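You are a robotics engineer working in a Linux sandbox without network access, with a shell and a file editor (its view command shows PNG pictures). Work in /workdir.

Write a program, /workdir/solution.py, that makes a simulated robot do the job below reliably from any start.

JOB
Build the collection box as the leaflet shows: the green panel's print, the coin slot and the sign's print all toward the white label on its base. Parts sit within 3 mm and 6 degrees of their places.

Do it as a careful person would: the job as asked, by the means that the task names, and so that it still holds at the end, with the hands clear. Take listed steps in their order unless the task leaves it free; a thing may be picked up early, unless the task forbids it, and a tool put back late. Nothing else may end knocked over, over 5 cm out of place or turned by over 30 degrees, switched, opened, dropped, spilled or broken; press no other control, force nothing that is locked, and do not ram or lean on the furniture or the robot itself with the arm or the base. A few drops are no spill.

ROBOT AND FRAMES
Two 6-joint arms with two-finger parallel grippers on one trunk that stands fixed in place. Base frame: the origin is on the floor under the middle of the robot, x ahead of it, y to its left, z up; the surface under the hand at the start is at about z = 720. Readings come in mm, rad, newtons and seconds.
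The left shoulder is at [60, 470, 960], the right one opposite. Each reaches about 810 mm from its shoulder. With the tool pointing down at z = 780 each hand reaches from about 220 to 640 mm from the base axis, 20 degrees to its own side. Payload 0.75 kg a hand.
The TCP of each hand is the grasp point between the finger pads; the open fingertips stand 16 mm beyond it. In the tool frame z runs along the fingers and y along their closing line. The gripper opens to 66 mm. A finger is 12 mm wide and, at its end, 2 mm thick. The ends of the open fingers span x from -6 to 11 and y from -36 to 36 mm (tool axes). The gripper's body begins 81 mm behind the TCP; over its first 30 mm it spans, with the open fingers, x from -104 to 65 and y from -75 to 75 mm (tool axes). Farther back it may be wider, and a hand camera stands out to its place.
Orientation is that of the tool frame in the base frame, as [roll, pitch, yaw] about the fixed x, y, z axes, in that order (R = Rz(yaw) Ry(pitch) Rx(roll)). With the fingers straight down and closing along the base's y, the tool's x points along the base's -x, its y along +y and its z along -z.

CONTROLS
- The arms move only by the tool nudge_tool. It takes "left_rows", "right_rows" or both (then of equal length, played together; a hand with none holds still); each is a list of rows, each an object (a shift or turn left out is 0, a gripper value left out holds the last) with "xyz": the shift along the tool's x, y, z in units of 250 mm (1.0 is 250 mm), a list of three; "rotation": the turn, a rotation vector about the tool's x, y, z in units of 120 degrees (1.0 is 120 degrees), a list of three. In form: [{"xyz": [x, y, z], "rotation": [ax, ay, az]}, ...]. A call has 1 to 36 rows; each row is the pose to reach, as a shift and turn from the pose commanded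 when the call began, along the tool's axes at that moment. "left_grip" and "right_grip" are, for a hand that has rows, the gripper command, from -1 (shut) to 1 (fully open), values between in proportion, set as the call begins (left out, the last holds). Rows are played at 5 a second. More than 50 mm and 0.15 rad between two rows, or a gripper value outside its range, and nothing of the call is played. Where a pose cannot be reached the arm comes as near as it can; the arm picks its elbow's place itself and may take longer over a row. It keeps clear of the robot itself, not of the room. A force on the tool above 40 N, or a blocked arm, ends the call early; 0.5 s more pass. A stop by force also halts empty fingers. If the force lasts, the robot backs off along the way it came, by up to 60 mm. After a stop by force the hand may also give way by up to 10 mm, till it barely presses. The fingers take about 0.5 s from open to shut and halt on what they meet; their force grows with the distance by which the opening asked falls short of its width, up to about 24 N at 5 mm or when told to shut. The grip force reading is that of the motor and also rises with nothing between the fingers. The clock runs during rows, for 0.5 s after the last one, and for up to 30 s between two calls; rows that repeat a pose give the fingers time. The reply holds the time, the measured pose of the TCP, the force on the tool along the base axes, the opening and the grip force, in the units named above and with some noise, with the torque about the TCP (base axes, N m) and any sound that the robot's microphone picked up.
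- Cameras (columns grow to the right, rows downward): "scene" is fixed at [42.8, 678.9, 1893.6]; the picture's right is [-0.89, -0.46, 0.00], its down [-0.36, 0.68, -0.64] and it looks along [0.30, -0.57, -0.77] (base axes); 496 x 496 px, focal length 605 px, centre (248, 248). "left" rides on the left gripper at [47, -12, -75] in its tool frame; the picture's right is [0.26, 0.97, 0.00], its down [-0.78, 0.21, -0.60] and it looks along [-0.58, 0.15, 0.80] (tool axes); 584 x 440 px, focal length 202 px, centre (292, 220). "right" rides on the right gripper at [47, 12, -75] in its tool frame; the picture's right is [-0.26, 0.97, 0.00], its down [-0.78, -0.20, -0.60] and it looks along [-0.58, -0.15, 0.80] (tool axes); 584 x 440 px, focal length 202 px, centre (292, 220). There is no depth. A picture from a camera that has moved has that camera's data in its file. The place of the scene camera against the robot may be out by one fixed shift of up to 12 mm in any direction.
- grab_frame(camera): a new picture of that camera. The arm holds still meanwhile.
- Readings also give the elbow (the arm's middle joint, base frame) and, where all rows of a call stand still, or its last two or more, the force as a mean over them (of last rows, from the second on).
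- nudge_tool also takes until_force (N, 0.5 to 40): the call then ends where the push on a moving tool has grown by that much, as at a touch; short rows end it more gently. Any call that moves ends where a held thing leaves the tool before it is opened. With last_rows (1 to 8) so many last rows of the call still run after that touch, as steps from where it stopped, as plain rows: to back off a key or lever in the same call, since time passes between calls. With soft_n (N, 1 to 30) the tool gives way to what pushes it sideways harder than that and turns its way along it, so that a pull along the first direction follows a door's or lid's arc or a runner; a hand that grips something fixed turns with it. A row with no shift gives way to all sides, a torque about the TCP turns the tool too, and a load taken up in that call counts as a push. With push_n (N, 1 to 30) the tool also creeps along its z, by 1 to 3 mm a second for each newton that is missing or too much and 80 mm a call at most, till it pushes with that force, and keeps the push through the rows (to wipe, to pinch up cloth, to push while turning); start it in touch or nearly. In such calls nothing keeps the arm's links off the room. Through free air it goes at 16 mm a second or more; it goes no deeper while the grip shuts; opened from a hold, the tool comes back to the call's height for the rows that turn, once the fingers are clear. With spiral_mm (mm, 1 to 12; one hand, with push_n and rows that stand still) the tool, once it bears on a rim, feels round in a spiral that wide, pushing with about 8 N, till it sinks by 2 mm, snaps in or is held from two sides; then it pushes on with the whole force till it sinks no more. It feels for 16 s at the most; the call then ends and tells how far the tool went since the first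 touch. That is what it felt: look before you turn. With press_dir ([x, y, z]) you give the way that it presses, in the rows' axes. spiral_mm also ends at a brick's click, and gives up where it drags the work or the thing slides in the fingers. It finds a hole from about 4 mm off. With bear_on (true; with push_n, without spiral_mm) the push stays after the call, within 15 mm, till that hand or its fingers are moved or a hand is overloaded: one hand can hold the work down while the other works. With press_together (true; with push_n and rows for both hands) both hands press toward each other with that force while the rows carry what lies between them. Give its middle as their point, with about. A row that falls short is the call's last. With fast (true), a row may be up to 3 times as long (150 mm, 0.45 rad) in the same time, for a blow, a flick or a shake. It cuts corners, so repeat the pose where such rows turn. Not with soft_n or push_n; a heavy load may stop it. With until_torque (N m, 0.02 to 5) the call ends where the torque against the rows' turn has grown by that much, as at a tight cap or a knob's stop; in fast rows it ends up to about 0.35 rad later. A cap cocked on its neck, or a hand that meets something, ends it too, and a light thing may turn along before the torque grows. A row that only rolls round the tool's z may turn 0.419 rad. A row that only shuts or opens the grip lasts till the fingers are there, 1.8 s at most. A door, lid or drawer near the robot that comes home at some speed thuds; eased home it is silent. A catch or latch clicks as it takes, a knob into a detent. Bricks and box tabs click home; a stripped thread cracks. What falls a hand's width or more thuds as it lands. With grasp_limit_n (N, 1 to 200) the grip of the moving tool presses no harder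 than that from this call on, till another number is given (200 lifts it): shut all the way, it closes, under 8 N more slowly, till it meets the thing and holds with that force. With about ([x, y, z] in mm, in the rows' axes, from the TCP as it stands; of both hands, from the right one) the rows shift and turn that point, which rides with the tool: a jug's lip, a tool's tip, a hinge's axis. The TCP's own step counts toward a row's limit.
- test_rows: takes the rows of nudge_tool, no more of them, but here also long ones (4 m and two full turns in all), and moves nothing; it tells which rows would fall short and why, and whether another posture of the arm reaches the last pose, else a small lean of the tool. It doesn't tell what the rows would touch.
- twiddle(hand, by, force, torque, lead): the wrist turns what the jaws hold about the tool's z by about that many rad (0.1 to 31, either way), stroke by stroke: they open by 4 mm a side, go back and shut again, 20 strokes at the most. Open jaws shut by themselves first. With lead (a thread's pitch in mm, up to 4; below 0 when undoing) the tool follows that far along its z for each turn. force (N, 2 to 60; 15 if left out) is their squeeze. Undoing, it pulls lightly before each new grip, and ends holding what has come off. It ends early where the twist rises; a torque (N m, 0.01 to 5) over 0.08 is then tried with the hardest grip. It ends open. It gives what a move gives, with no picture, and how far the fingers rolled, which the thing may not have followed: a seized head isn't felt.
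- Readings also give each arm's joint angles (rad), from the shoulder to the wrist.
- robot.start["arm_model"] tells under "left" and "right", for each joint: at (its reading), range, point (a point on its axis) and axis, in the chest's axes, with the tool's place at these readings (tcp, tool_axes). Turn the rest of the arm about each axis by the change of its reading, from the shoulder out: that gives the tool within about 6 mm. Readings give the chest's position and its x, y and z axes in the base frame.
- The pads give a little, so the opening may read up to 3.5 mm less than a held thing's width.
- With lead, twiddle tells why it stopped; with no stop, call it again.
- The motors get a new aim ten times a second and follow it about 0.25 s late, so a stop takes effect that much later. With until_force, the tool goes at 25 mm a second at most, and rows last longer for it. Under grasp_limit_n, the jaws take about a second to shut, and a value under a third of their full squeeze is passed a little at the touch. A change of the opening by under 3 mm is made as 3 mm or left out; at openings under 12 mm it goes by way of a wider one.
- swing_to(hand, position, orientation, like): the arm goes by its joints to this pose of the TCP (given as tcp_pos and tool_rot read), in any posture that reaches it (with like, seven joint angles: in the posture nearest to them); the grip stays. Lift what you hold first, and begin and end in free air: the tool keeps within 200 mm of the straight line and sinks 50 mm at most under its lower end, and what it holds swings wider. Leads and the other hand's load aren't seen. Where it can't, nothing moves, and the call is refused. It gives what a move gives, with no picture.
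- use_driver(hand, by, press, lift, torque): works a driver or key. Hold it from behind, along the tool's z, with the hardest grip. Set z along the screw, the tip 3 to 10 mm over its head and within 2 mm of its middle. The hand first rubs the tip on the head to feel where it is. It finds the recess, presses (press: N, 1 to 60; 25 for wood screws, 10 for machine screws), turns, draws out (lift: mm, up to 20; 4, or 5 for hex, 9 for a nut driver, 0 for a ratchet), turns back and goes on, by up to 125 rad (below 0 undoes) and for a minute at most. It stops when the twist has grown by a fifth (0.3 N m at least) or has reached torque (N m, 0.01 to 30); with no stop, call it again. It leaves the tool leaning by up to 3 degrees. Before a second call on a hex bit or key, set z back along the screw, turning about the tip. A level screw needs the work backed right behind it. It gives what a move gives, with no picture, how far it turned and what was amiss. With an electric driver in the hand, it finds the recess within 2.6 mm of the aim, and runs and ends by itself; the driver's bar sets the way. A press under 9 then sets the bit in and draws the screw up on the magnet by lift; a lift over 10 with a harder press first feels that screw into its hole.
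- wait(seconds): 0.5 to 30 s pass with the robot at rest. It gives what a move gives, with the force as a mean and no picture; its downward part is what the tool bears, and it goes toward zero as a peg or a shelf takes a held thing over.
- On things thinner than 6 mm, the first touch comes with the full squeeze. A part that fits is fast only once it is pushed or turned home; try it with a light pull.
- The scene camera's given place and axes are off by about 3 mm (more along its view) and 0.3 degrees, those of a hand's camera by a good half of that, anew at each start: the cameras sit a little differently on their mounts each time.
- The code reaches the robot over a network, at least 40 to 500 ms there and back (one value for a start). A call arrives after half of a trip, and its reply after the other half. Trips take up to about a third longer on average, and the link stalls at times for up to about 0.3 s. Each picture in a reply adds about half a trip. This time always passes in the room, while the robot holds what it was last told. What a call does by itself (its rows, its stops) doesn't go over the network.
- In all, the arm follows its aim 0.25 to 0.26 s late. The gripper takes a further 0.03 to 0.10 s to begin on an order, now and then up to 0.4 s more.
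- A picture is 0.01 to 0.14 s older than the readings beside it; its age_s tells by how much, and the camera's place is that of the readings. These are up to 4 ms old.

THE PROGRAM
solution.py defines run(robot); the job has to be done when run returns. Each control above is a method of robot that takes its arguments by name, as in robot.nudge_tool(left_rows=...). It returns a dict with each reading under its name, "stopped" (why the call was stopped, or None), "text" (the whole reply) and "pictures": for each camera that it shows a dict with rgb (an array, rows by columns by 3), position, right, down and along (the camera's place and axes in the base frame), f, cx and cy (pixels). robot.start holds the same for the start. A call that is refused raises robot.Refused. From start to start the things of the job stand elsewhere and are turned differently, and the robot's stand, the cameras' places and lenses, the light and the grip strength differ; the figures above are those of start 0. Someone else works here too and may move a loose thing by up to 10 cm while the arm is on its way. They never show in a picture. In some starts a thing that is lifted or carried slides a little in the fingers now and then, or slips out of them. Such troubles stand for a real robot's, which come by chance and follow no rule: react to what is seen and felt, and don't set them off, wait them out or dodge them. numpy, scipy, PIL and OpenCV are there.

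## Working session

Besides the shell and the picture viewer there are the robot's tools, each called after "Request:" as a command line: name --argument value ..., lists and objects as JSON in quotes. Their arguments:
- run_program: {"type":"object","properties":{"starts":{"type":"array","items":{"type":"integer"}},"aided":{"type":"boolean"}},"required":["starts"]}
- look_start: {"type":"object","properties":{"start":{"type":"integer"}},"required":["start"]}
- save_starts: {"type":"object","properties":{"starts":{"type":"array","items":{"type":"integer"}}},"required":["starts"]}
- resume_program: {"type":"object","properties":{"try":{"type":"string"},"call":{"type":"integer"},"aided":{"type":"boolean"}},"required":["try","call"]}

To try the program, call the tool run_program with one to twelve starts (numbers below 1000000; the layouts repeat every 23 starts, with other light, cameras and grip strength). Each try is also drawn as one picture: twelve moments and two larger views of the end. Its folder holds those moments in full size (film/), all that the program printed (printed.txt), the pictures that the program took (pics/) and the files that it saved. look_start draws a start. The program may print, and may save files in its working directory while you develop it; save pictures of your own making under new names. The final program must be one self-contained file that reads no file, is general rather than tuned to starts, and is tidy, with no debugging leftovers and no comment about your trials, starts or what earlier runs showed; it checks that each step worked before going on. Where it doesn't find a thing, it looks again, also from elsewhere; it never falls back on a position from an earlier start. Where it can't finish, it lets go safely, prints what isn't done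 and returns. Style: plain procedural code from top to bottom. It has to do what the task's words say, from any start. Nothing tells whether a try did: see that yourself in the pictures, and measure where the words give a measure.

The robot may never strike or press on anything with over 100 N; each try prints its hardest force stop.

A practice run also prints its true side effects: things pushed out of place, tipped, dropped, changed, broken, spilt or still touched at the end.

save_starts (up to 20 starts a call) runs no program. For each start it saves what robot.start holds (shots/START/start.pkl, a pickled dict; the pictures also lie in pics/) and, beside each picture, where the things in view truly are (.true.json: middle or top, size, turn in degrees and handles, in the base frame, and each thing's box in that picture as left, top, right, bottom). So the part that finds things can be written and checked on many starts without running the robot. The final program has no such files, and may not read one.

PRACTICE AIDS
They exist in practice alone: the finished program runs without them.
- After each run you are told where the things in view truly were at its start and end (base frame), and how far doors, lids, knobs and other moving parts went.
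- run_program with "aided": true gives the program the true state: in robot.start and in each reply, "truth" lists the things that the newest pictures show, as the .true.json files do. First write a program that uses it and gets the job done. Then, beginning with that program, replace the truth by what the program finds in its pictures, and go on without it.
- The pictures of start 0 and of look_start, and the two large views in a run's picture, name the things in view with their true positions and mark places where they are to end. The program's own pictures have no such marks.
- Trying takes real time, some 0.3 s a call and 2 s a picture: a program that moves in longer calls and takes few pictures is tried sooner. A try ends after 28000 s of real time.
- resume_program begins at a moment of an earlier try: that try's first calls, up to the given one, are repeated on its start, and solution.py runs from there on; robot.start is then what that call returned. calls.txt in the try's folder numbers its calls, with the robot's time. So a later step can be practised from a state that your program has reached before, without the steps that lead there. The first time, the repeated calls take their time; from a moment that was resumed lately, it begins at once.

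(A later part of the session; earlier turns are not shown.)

```bash
cd /workdir && wc -l src/* dev/*.py && cat src/a_core.py
```

```text
  333 src/a_core.py
  245 src/b_vision.py
   88 src/c_motion.py
  222 src/d_job.py
    9 dev/a2.py
   13 dev/a3.py
   22 dev/a4.py
   13 dev/a5.py
   19 dev/c_base.py
   23 dev/c_fing.py
   48 dev/c_fing2.py
   29 dev/c_fing3.py
   60 dev/c_lid.py
   23 dev/c_pan.py
   34 dev/c_post.py
   23 dev/c_sign.py
   87 dev/cal.py
   25 dev/e2.py
   54 dev/e3.py
   44 dev/e4.py
   28 dev/e5.py
    5 dev/ex.py
   38 dev/explib.py
   21 dev/explib2.py
    8 dev/geo.py
   19 dev/kin.py
   35 dev/lib.py
    5 dev/mont.py
    9 dev/show.py
    5 dev/t1.py
   18 dev/t2.py
   13 dev/t3.py
   17 dev/t4.py
   19 dev/t5.py
   14 dev/tab.py
   16 dev/v.py
   65 dev/wrap.py
   18 dev/x1.py
    9 dev/x2.py
    8 dev/x3.py
 1784 total
"""Builds the collection box: four posts, four panels, the lid and the sign on the base.

The hand cameras find each part by its colours and then fit its edges.  One Kalman filter
holds the poses of the parts together with the errors of the arms and the camera mounts.
Every part goes in corner first: it is set down tilted, slid against the sides of its seat,
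stood upright and pressed home.  Lengths are in mm, and turns of frames in degrees.
"""
import cv2
import numpy as np
from scipy.spatial import ConvexHull, cKDTree

TABLE = 720.0
DEG = np.pi / 180
HANDS = ("left", "right")
JOINTS = [0, 1, 3, 4, 5, 6]                      # the joints that move, of the seven that are read
PLAY = np.array([4, 11, 7, 2, 2.5, 4.5]) / 1000  # rad by which friction lets each joint trail its aim
SAG = 4.2e-5                                     # rad that a joint sinks per mm of lever arm
DOWN = np.diag([-1.0, 1, -1, 1])                 # the tool with its fingers straight down
PINCH = np.array([3.5, 0, 16])                   # where the fingertips meet, in the tool frame

POSTS = ["post 1", "post 2", "post 3", "post 4"]
PANELS = ["back panel", "first pane", "second pane", "front panel"]
NODES = [*HANDS, "left camera", "right camera", "base", "post block", "panel block", "sign block",
         *POSTS, *PANELS, "lid", "sign"]

world = {}    # all that is known during a run; see begin()


# ---------------------------------------------------------------- frames

def frame(shift=(0, 0, 0), turn=(0, 0, 0)):
    """The 4x4 pose of a shift and a rotation vector."""
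    pose = np.eye(4)
    pose[:3, :3] = cv2.Rodrigues(np.array(turn, float) * DEG)[0]
    pose[:3, 3] = shift
    return pose


def level(x, y, z, yaw=0):
    return frame((x, y, z), (0, 0, yaw))


def inv(pose):
    return np.linalg.inv(pose)


def apply(pose, points):
    return np.asarray(points, float) @ pose[:3, :3].T + pose[:3, 3]


def turn_of(pose):
    return cv2.Rodrigues(pose[:3, :3].copy())[0].ravel() / DEG


def yaw_of(pose):
    return np.arctan2(pose[1, 0], pose[0, 0]) / DEG


def tilt_of(pose):
    return np.arccos(np.clip(pose[2, 2], -1, 1)) / DEG


def skew(v):
    return np.array([[0, -v[2], v[1]], [v[2], 0, -v[0]], [-v[1], v[0], 0]])


def norm(v):
    return np.linalg.norm(v, axis=-1)


def between(a, b, share):
    """The pose at a share of the straight way from a to b."""
    step = inv(a) @ b
    return a @ frame(step[:3, 3] * share, turn_of(step) * share)


def raised(pose, height):
    return frame((0, 0, height)) @ pose


# ---------------------------------------------------------------- shapes
# A part's frame lies in the middle of its underside; its front faces its own -y.

def ring(outline, z, trim=1.0):
    """The edges of a level outline, a little short of its corners."""
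    a = np.c_[outline, np.full(len(outline), z)]
    b = np.roll(a, -1, axis=0)
    step = (b - a) / norm(b - a)[:, None] * trim
    return list(np.stack([a + step, b - step], axis=1))


def oblong(half_x, half_y, x=0, y=0):
    return np.array([(-1, -1), (1, -1), (1, 1), (-1, 1)]) * (half_x, half_y) + (x, y)


def uprights(corners, z0, z1):
    return [[(x, y, z0 + 1), (x, y, z1 - 1)] for x, y in corners]


def box_edges(outline, z0, z1, trim=1.0):
    return ring(outline, z0, trim) + ring(outline, z1, trim) + uprights(outline, z0, z1)


def solid(points, grow=-0.15):
    """The planes that bound the hull of the points."""
    return np.unique(ConvexHull(points).equations.round(5), axis=0) - (0, 0, 0, grow)


def block(outline, z0, z1, grow=-0.15):
    return solid([(x, y, z) for x, y in outline for z in (z0, z1)], grow)


def spots(xs, ys, z):
    return np.array([(x, y, z) for x in xs for y in ys], float)


def fringe(half_x, half_y, z):
    return np.vstack([spots(np.linspace(-half_x, half_x, 7), (-half_y, half_y), z),
                      spots((-half_x, half_x), np.linspace(-half_y, half_y, 7)[1:-1], z)])


def make_shapes():
    """For each kind of thing: its sharp edges, the solids that block the view, and its colours."""
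    sockets = oblong(48, 48)
    sides = np.vstack([spots((-20, 0, 20), (66,), 24), spots((-66, 66), (-20, 0, 20), 24)])
    base = dict(
        edges=ring(oblong(72, 72), 24, 7)[1:] + [[(x, -72, 24), (2 * x, -72, 24)] for x in (-32.5, 32.5)]
        + ring(oblong(30, 6.3, 0, -66.3), 24.5, 2)[1:]
        + [edge for x, y in sockets for edge in ring(oblong(10.35, 10.35, x, y), 24, 1.5)],
        solids=[block(oblong(72, 72), 0, 24)],
        colours=[("wood", np.vstack([sides, spots((-25, 0, 25), (-45, 0, 45), 24), spots((-66, 66), (-66, 66), 24)])),
                 ("table", spots((-20, -10, 0, 10, 20), (-66,), 24)), ("table", fringe(84, 84, 16)),
                 ("hole", np.c_[sockets, np.full(4, 24)])])
    lid = dict(
        edges=ring(oblong(68, 68), 16.5, 7) + ring(oblong(68, 68), 0, 7)
        + ring(oblong(27.9, 10.9, 0, 3.8), 37, 2) + ring(oblong(18.7, 2.7, 0, 3.8), 37, 0.7)
        + ring(oblong(22.6, 3.5, 0, -29.6), 16.5, 1.5),
        solids=[block(oblong(68, 68), 0, 16.5), block(oblong(27.9, 10.9, 0, 3.8), 16.5, 37)],
        colours=[("wood", fringe(60, 60, 16)), ("wood", spots((-48, 48), (-48, 48), 16)), ("table", fringe(80, 80, 10)),
                 ("hole", spots((-16, -8, 0, 8, 16), (-29.6,), 16)), ("hole", spots((-12, -6, 0, 6, 12), (3.8,), 37))])
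    grooved = np.array([(-10, -10), (10, -10), (10, -4.5), (5, -4.5), (5, -0.5), (10, -0.5), (10, 10),
                        (-0.5, 10), (-0.5, 5), (-4.5, 5), (-4.5, 10), (-10, 10)])
    post = dict(
        edges=ring(grooved, 116, 0.9) + ring(oblong(10, 10), 0) + uprights(grooved[[0, 1, 2, 5, 6, 7, 10, 11]], 0, 116),
        solids=[block(oblong(10, 10), 0, 116)], colours=[("post", spots((-3, 3), (-3, 3), 116))])
    panel = dict(edges=box_edges(oblong(42.5, 1.5), 0, 98), solids=[block(oblong(42.5, 1.5), 0, 98)], colours=[])
    green = [("green", spots((-37, -33, 33, 37), (0,), 50)), ("green", spots((-36, -12, 12, 36), (0,), 90))]
    angle = np.linspace(-2.65, 2.65, 25)
    egg = np.c_[40.5 * np.sin(angle) * (1 - 0.14 * np.cos(angle)), 58 + 44 * np.cos(angle)]
    faces = [np.insert(egg, 1, y, axis=1) for y in (-2, 2)]
    sign = dict(
        edges=[edge for face in faces for edge in np.stack([face[:-1], face[1:]], axis=1)] + box_edges(oblong(18, 2), 0, 13)[:4]
        + uprights(oblong(18, 2), 0, 13),
        solids=[solid(np.vstack(faces)), block(oblong(18, 2), 0, 16)],
        colours=[("yellow", spots((-32, -24, 24, 32), (0,), 60))])
    post_block = dict(
        edges=box_edges(oblong(120, 25), 0, 26), solids=[block(oblong(120, 25), 0, 26)],
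        colours=[("dark", spots(np.linspace(-112, 112, 9), (-17, 17), 26)), ("table", fringe(134, 39, 16))])
    panel_block = dict(
        edges=box_edges(oblong(120, 65), 0, 20), solids=[block(oblong(120, 65), 0, 20)],
        colours=[("dark", np.vstack([fringe(112, 57, 20), spots((0,), (-30, 0, 30), 20)])), ("table", fringe(134, 79, 12))])
    sign_block = dict(
        edges=box_edges(oblong(40, 25), 0, 18), solids=[block(oblong(40, 25), 0, 18)],
        colours=[("dark", spots((-33, -11, 11, 33), (-17, 17), 18)), ("table", fringe(52, 37, 12))])
    shapes = {"base": base, "lid": lid, "sign": sign, "post block": post_block, "panel block": panel_block,
              "sign block": sign_block, **dict.fromkeys(POSTS, post), **dict.fromkeys(PANELS, panel),
              "front panel": dict(panel, colours=green)}
    return {name: dict(shape, edges=np.array(shape["edges"], float)) for name, shape in shapes.items()}


def make_finger():
    """The solids of the finger on the tool's +y side, from its inner face, with a margin."""
    wedge = [(8, 0, 16), (8, 2.4, 16), (-1.2, 0, 16), (-1.2, 2.4, 16),
             (17.7, 20.9, -30), (17.7, 4.5, -30), (-24, 6, -48), (-24, 28, -48)]
    barrel = [(11 + 13.5 * np.cos(a), y, -48.5 + 13.5 * np.sin(a)) for a in np.arange(-60, 91, 30) * DEG for y in (7.5, 29.5)]
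    return [solid(wedge, 1.8), solid(barrel, 1.8), block(oblong(21, 10.5, -3, 18), -81, -48, 1.8)]


SHAPES = make_shapes()
FINGER = make_finger()

# Where each part stands in its holder, and how loosely.
STOCK = {name: ("post block", level(x, 0, 6), [0.4, 0.4, 0.2, 0.4, 0.4, 0.7]) for name, x in zip(POSTS, (-90, -30, 30, 90))}
STOCK.update({name: ("panel block", level(x, y, 6), [0.6, 0.6, 0.2, 2.2, 0.1, 0.4])
              for name, (x, y) in zip(PANELS, [(-62, 44), (62, -44), (62, 44), (-62, -44)])})
NOWHERE = level(0, 0, -9999)    # the pose of a thing that has not been found
STOCK["sign"] = ("sign block", level(0, 0, 5), [0.6, 0.5, 0.2, 2.7, 0.3, 0.7])


# ---------------------------------------------------------------- the arms

def forward(hand, joints):
    """The tool's pose at these joint angles, and the twist of each joint."""
    model = world["model"][hand]
    pose, twists = world["chest"], []
    for angle, j in zip(joints, JOINTS):
        axis, point = np.array(model["axis"][j]) / norm(model["axis"][j]), np.array(model["point"][j])
        direction = pose[:3, :3] @ axis
        twists.append(np.r_[skew(apply(pose, point)) @ direction, direction])
        step = frame(turn=axis * (angle - model["at"][j]) / DEG)
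        step[:3, 3] = point - step[:3, :3] @ point
        pose = pose @ step
    return pose @ world["tool"][hand], np.array(twists).T


def tool_rates(pose, twists):
    """How the TCP shifts and the tool turns with each joint."""
    return np.vstack([twists[:3] - skew(pose[:3, 3]) @ twists[3:], twists[3:]])


def solve(hand, pose, joints=None):
    """The joint angles for a tool pose, next to the given ones, and by how many mm they miss it."""
    fresh = joints is None
    if fresh:
        x, y = pose[:2, 3] - 200 * pose[:2, 2] - apply(world["chest"], world["model"][hand]["point"][0])[:2]
        joints = np.array([np.arctan2(y, x), 0.4, 1.3, 0, 1.3, 0])
        joints[5] = turn_of(inv(forward(hand, joints)[0]) @ pose)[2] * DEG
    scale = np.array([1, 1, 1, 200, 200, 200])
    for _ in range(30):
        now, twists = forward(hand, joints)
        error = np.r_[pose[:3, 3] - now[:3, 3], turn_of(pose @ inv(now)) * DEG] * scale
        if norm(error) < 0.02:
            break
        rates = tool_rates(now, twists) * scale[:, None]
        step = np.linalg.solve(rates.T @ rates + 4 * np.eye(6), rates.T @ error)
        joints = joints + step / max(1, abs(step).max() / 0.4)
        joints[2] = max(joints[2], 0.3)
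    if fresh:
        joints[5] = (joints[5] + np.pi) % (2 * np.pi) - np.pi
    return joints, norm(error)


def room(hand, pose):
    """How far, in rad, the arm stays from its limits, full stretch and a straight wrist at this pose."""
    joints, miss = solve(hand, pose)
    low, high = np.array(world["model"][hand]["range"])[JOINTS].T
    return min((joints - low).min(), (high - joints).min(), joints[2] - 0.35, joints[4] - 0.3) - miss / 50


def read_joints(hand):
    return np.array(world["reply"][hand + "_joint angles"])[JOINTS]


def gap(hand):
    return world["reply"][hand + "_finger_gap"]


# ---------------------------------------------------------------- the filter
# Every node has six unknown errors.  An arm's are the offsets of its joint readings;
# those of a camera or a thing are a small shift and turn against the node that carries it.

def slot(name):
    return slice(6 * NODES.index(name), 6 * NODES.index(name) + 6)


def where(name):
    if name in HANDS:
        return forward(name, read_joints(name) + world["offset"][name])[0]
    if name is None:
        return np.eye(4)
    return where(world["parent"][name]) @ world["pose"][name]


def twists_of(name):
    """How the node moves with each of the filter's errors."""
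    twists = np.zeros((6, 6 * len(NODES)))
    while name is not None and name not in HANDS:
        pose = where(name)
        axes = pose[:3, :3]
        twists[:, slot(name)] = np.block([[axes, skew(pose[:3, 3]) @ axes * DEG], [0 * axes, axes * DEG]])
        name = world["parent"][name]
    if name is not None:
        twists[:, slot(name)] = forward(name, read_joints(name) + world["offset"][name])[1] * DEG
    return twists


def loosen(name, spread):
    """Adds doubt about a node."""
    world["cov"][slot(name), slot(name)] += np.diag(np.square(spread))


def assume(name, parent, pose, spread):
    """Starts a node afresh, at a pose against its parent."""
    world["parent"][name], world["pose"][name] = parent, pose
    world["cov"][slot(name)] = 0
    world["cov"][:, slot(name)] = 0
    loosen(name, spread)


def hand_over(name, parent, spread):
    """From now on the thing rides with another node."""
    assume(name, parent, inv(where(parent)) @ where(name), spread)


def correct(errors):
    for hand in HANDS:
        world["offset"][hand] = world["offset"][hand] + errors[slot(hand)] * DEG
    for name, pose in world["pose"].items():
        world["pose"][name] = pose @ frame(*errors[slot(name)].reshape(2, 3))


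def remember():
    return {key: world[key].copy() for key in ("offset", "pose", "parent", "cov")}


def restore(memory):
    world.update({key: value.copy() for key, value in memory.items()})


def camera_pose(picture):
    pose = frame(picture["position"])
    pose[:3, :3] = np.array([picture["right"], picture["down"], picture["along"]]).T
    return frame(pose[:3, 3], turn_of(pose))


def begin(robot):
    start = robot.start
    chest = frame(start["chest position"])
    chest[:3, :3] = np.array(start["chest axes"]).T
    world.clear()
    world.update(robot=robot, reply=start, model=start["arm_model"], chest=chest, tool={}, white={},
                 aim={}, goal={}, drift={}, offset={}, pose={}, parent={}, cov=np.zeros((6 * len(NODES),) * 2))
    for hand in HANDS:
        tool = frame(start["arm_model"][hand]["tcp"])
        tool[:3, :3] = np.array(start["arm_model"][hand]["tool_axes"]).T
        world["tool"][hand] = frame(tool[:3, 3], turn_of(tool))
        world["offset"][hand], world["drift"][hand] = np.zeros(6), np.zeros(6)
        world["aim"][hand] = world["goal"][hand] = read_joints(hand)
        loosen(hand, [1, 1.2, 1.5, 2, 2.5, 2.5])
        mount = inv(where(hand)) @ camera_pose(start["pictures"][hand])
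        assume(hand + " camera", hand, mount, [1.3, 1.3, 1.3, 0.25, 0.25, 0.25])
    for name in SHAPES:
        assume(name, *STOCK.get(name, (None, NOWHERE, np.zeros(6))))
```

```bash
cd /workdir && cat src/b_vision.py
```

```text
# ---------------------------------------------------------------- seeing

# Colours against the table's: brightness, warmth and greenness, as logarithms.
COLOURS = {"table": ((-0.1, 0, 0), (0.3, 0.12, 0.08)),
           "wood": ((-0.8, 0.9, 0.03), (0.35, 0.25, 0.1)),
           "post": ((-0.35, 0.65, 0.08), (0.3, 0.22, 0.1)),
           "dark": ((-1.45, 0.55, 0), (0.4, 0.3, 0.1)),
           "hole": ((-2.8, 0.9, 0), (0.65, 0.9, 0.5)),
           "green": ((-2.0, -0.1, 0.95), (0.5, 0.4, 0.25)),
           "yellow": ((-1.1, 1.9, 0.6), (0.4, 0.5, 0.25))}


def snap(hand):
    picture = world["robot"].grab_frame(camera=hand)["pictures"][hand]
    view = dict(hand=hand, camera=hand + " camera", f=picture["f"], centre=np.array([picture["cx"], picture["cy"]]) - 0.5,
                image=cv2.GaussianBlur(picture["rgb"].astype(np.float32), (0, 0), 0.6))
    if hand not in world["white"]:
        points = spots(range(280, 640, 10), range(-500, 450, 10), TABLE)
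        colours = pixels_at(view, project(view, points[in_view(view, points, [])]))
        colours = colours[colours.sum(1) > np.percentile(colours.sum(1), 50)]
        world["white"][hand] = np.median(colours, axis=0)
    view["image"] *= 200 / world["white"][hand]
    return view


def project(view, points):
    local = apply(inv(where(view["camera"])), points)
    return local[..., :2] / np.maximum(local[..., 2:], 1e-3) * view["f"] + view["centre"]


def pixels_at(view, pixels):
    grid = pixels.reshape(len(pixels), -1, 2).astype(np.float32)
    colours = cv2.remap(view["image"], grid[..., 0], grid[..., 1], cv2.INTER_CUBIC, borderMode=cv2.BORDER_REPLICATE)
    return colours.reshape(*pixels.shape[:-1], 3)


def likeness(colours, kind):
    """From 0 to 1, how much the colours look like this material."""
    red, green, blue = np.moveaxis(np.log((np.maximum(colours, 0) + 6) / 206), -1, 0)
    tone = np.stack([(red + green + blue) / 3, red - blue, green - (red + blue) / 2], axis=-1)
    return 1 / (1 + (norm((tone - COLOURS[kind][0]) / COLOURS[kind][1]) / 2) ** 6)


def depth_to(eye, points, pose, solids):
    """At what share of the way to each point the line of sight first meets one of the solids."""
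    back = inv(pose)
    origin, depth = apply(back, eye), np.full(len(points), np.inf)
    rays = apply(back, points) - origin
    for planes in solids:
        rates = rays @ planes[:, :3].T + 1e-9
        meets = -(planes[:, :3] @ origin + planes[:, 3]) / rates
        enter, leave = np.where(rates < 0, meets, 0).max(1), np.where(rates > 0, meets, np.inf).min(1)
        depth = np.where(enter < leave, np.minimum(depth, enter), depth)
    return depth


def in_view(view, points, things, slack=0):
    """Which points lie in the picture, and at most slack mm behind a gripper or one of the things."""
    camera, pixels = where(view["camera"]), project(view, points)
    seen = ((pixels > 4) & (pixels < 2 * view["centre"] - 4)).all(1) & (apply(inv(camera), points)[:, 2] > 20)
    screens = [(where(name), SHAPES[name]["solids"]) for name in things]
    for hand in HANDS:
        screens += [(where(hand) @ np.diag([1, side, 1, 1]) @ frame((0, gap(hand) / 2, 0)), FINGER) for side in (-1, 1)]
        if hand != view["hand"]:
            screens.append((where(hand), [block(oblong(85, 75, -20), -200, -60)]))
    for pose, solids in screens:
        seen[seen] = depth_to(camera[:3, 3], points[seen], pose, solids) > 1 - slack / norm(points[seen] - camera[:3, 3])
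    return seen


def known_things():
    return [name for name in SHAPES if where(name)[2, 3] > 0]


def riders(name):
    return [other for other in SHAPES if world["parent"][other] == name]


def colour_spots(name):
    """Where which colour shows, on the thing and on the parts that stand in it."""
    return SHAPES[name]["colours"] + [(kind, apply(world["pose"][part], points))
                                      for part in riders(name) for kind, points in SHAPES[part]["colours"]]


def pixel_rates(view, name, points, directions):
    """How far each point of a thing moves in the picture, along its direction, with each error."""
    camera = where(view["camera"])
    local = apply(inv(camera), points)
    slope = np.c_[directions, -(directions * local[:, :2]).sum(1) / local[:, 2]] * view["f"] / local[:, 2:]
    slope = slope @ camera[:3, :3].T
    return np.c_[slope, np.cross(points, slope)] @ (twists_of(name) - twists_of(view["camera"]))


def edge_samples(view, name):
    """Points along the thing's visible edges: pixels, normals, rates, and the number on the same edge."""
    camera, pose = where(view["camera"]), where(name)
    edges = apply(pose, SHAPES[name]["edges"])
    counts = np.ceil(norm(edges[:, 1] - edges[:, 0]) * view["f"] / norm(edges.mean(1) - camera[:3, 3]) / 2).astype(int)
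    index = np.repeat(np.arange(len(edges)), counts)
    along = (edges[:, 1] - edges[:, 0])[index]
    points = edges[index, 0] + along * np.concatenate([(np.arange(n) + 0.5) / n for n in counts])[:, None]
    pixels = project(view, points)
    tangents = project(view, points + along / counts[index, None]) - pixels
    stride = np.ceil(3.5 / (norm(tangents) + 1e-6)).astype(int)
    keep = in_view(view, points, known_things()) & (np.arange(len(index)) % stride == 0) & (norm(tangents) > 0.3)
    index, points, pixels, tangents = index[keep], points[keep], pixels[keep], tangents[keep]
    normals = tangents[:, ::-1] * (-1, 1) / norm(tangents)[:, None]
    # Of edges that run too close together to be told apart, only those on the outline are used.
    sight = [apply(camera, np.c_[(pixels + side * normals - view["centre"]) / view["f"], np.ones(len(pixels))]) for side in (-0.4, 0.4)]
    inner = np.isfinite([depth_to(camera[:3, 3], ends, pose, SHAPES[name]["solids"]) for ends in sight]).all(0)
    a, b = cKDTree(pixels).query_pairs(4, output_type="ndarray").T
    close = (index[a] != index[b]) & (abs((normals[a] * normals[b]).sum(1)) > 0.95)
    close &= abs(((pixels[a] - pixels[b]) * normals[a]).sum(1)) < 2.5
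    keep = ~(inner & np.isin(np.arange(len(index)), np.r_[a[close], b[close]]))
    index, points, pixels, normals = index[keep], points[keep], pixels[keep], normals[keep]
    return pixels, normals, pixel_rates(view, name, points, normals), np.bincount(index, minlength=1)[index]


def edge_peaks(view, pixels, normals, reach):
    """The places and strengths (0 to 1) of the clearest changes of colour along each normal."""
    steps = np.arange(-reach - 1.5, reach + 1.6, 0.5)
    line = pixels[:, None] + steps[:, None] * normals[:, None]
    profile = np.mean([pixels_at(view, line + k * normals[:, None, ::-1] * (-1, 1)) for k in (-1.5, 0, 1.5)], axis=0)
    change = norm(profile[:, 4:] - profile[:, :-4]) * np.sqrt(150 / (profile[:, 2:-2].mean(2).clip(0) + 30))
    before, here, after = change[:, :-2], change[:, 1:-1], change[:, 2:]
    places = steps[3:-3] + 0.25 * (before - after) / np.minimum(before - 2 * here + after, -1e-6)
    strengths = np.where((here >= before) & (here > after), here ** 1.5 / (here ** 1.5 + 25 ** 1.5), 0)
    best = np.argsort(-strengths, axis=1)[:, :3 + reach // 4]
    return np.take_along_axis(places, best, 1), np.take_along_axis(strengths, best, 1)


def align(rates, places, strengths, weights, starts, widths):
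    """From each start, draws the model's edges onto the peaks; gives the best end and its matches."""
    size = rates.shape[1]
    for width in widths:
        fits = strengths * np.exp(-0.5 * np.square((places - (starts @ rates.T)[..., None]) / width))
        match, target = fits.max(2), places[np.arange(len(places)), fits.argmax(2)]
        pull = (match * weights / max(1, width / 1.5) ** 2)[..., None] * rates
        information = rates.T @ pull + np.eye(size)
        scores = 0.5 * match.sum(1) - 0.5 * np.square(starts).sum(1)
        starts = np.linalg.solve(information, (target[:, None] @ pull).transpose(0, 2, 1))[..., 0]
    best = scores.argmax()
    return starts[best], information[best], match[best], scores[best]


def fit(view, names):
    """Updates the filter from the edges of these things; gives the share of each one's edges that matched."""
    values, vectors = np.linalg.eigh(world["cov"])
    root = vectors[:, values > 1e-9] * np.sqrt(values[values > 1e-9])
    state, chance = np.zeros(root.shape[1]), np.random.default_rng(0)
    for limit, tries in ((36, 48), (8, 24), (3, 1)):
        samples = [edge_samples(view, name) for name in names]
        pixels, normals, rates, counts = map(np.concatenate, zip(*samples))
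        if len(pixels) < 10:
            return dict.fromkeys(names, 0.0), 0.0
        rates = rates @ root
        sizes, modes = np.linalg.svd(rates, full_matrices=False)[1:]
        modes = modes[sizes > 0.05]
        reach = int(np.clip(3 * np.percentile(norm(rates), 90) + 2, 3, limit))
        places, strengths = edge_peaks(view, pixels, normals, reach)
        rates, now = rates @ modes.T, modes @ state
        scatter = chance.normal(size=(tries, len(now))) * np.linspace(0, 1.3, tries)[:, None]
        scatter *= np.minimum(1, reach / 2 / (abs(scatter @ rates.T).max(1, keepdims=True) + 1e-6))
        widths = np.r_[np.geomspace(max(1, reach / 5), 0.8, 8), 0.8, 0.8]
        found, information, match, score = align(rates, places + (rates @ now)[:, None], strengths,
                                                 1 / (0.15 + 0.05 * counts), now + scatter, widths)
        correct(root @ (modes.T @ found - state))
        state = modes.T @ found
    root = root @ modes.T
    world["cov"] = world["cov"] - root @ (np.eye(len(found)) - np.linalg.inv(information)) @ root.T
    parts = np.split(match > 0.25, np.cumsum([len(sample[0]) for sample in samples])[:-1])
    return {name: part.sum() / (len(part) + 5) for name, part in zip(names, parts)}, score


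def search(view, name, middle, reach):
    """The level poses near a place at which the thing's colours suit the picture best, best first."""
    cell, margin = 4, 40
    size = int(2 * reach / cell)
    axis = (np.arange(size + 2 * margin) - size / 2 - margin) * cell
    groups = []
    for kind, points in colour_spots(name):
        plane = spots(middle[0] + axis, middle[1] + axis, TABLE + points[0, 2])
        suits = likeness(pixels_at(view, project(view, plane).reshape(len(axis), -1, 2)), kind)
        suits[~in_view(view, plane, []).reshape(suits.shape)] = 0.2
        groups.append((cv2.blur(suits, (2, 2)).astype(np.float32), points))
    yaws = np.arange(-180, 180, 4)
    scores = np.zeros((len(yaws), size, size), np.float32)
    for score, yaw in zip(scores, yaws):
        for suits, points in groups:
            cells = np.round(apply(level(0, 0, 0, yaw), points)[:, :2] / cell + 0.5).astype(int) + margin
            score += np.log(0.1 + sum(suits[i:i + size, j:j + size] for i, j in cells) / len(cells)) / len(groups)
    poses = []
    for _ in range(8):
        k, i, j = np.unravel_index(scores.argmax(), scores.shape)
        poses.append((np.exp(scores[k, i, j]), level(middle[0] + axis[i + margin], middle[1] + axis[j + margin], TABLE, yaws[k])))
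        scores[np.arange(k - 6, k + 7) % len(yaws), max(0, i - 6):i + 7, max(0, j - 6):j + 7] = -9
    return poses


def place_seen(view, name, pose):
    """Starts a thing afresh on the table, known only by where it shows in the picture."""
    assume(name, None, pose, [60, 60, 0.2, 0.05, 0.05, 3])
    rates = pixel_rates(view, name, apply(pose, [(0, 0, 20)] * 2), np.eye(2))
    gain = world["cov"] @ rates.T
    world["cov"] = world["cov"] - gain @ np.linalg.solve(rates @ gain + 9 * np.eye(2), gain.T)


def agreement(view, name):
    """How well the thing's colours show where it is thought to be, and how much of it is in view."""
    shares, cover = [], 1.0
    for kind, points in colour_spots(name):
        points = apply(where(name), points)
        cover = min(cover, in_view(view, points, []).mean())
        seen = in_view(view, points, known_things(), 12)
        if seen.sum() > 1:
            shares.append(likeness(pixels_at(view, project(view, points[seen])), kind).mean())
    return np.prod(shares) ** (1 / 3) if shares else 0.0, cover


def detect(view, name, middle, reach):
    """Tries the likeliest poses of a thing in the picture, and keeps the best if it is good."""
    memory, tried = remember(), []
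    for suits, pose in search(view, name, middle, reach):
        place_seen(view, name, pose)
        shares, score = fit(view, [name])
        colours, cover = agreement(view, name)
        tried.append((colours * shares[name] * min(1, 0.4 + cover), cover, remember()))
        restore(memory)
    quality, cover, state = max(tried, key=lambda entry: entry[0])
    if quality > 0.55 and cover > 0.5:
        restore(state)
        return True
    return False


def confirm(view, name, *others):
    """Fits a thing where it is thought to be; undoes that if the picture does not bear it out."""
    memory = remember()
    share = fit(view, [name, *others])[0][name]
    if share > 0.82 or share > 0.55 and agreement(view, name)[0] > 0.7:
        return True
    restore(memory)
    return False
```

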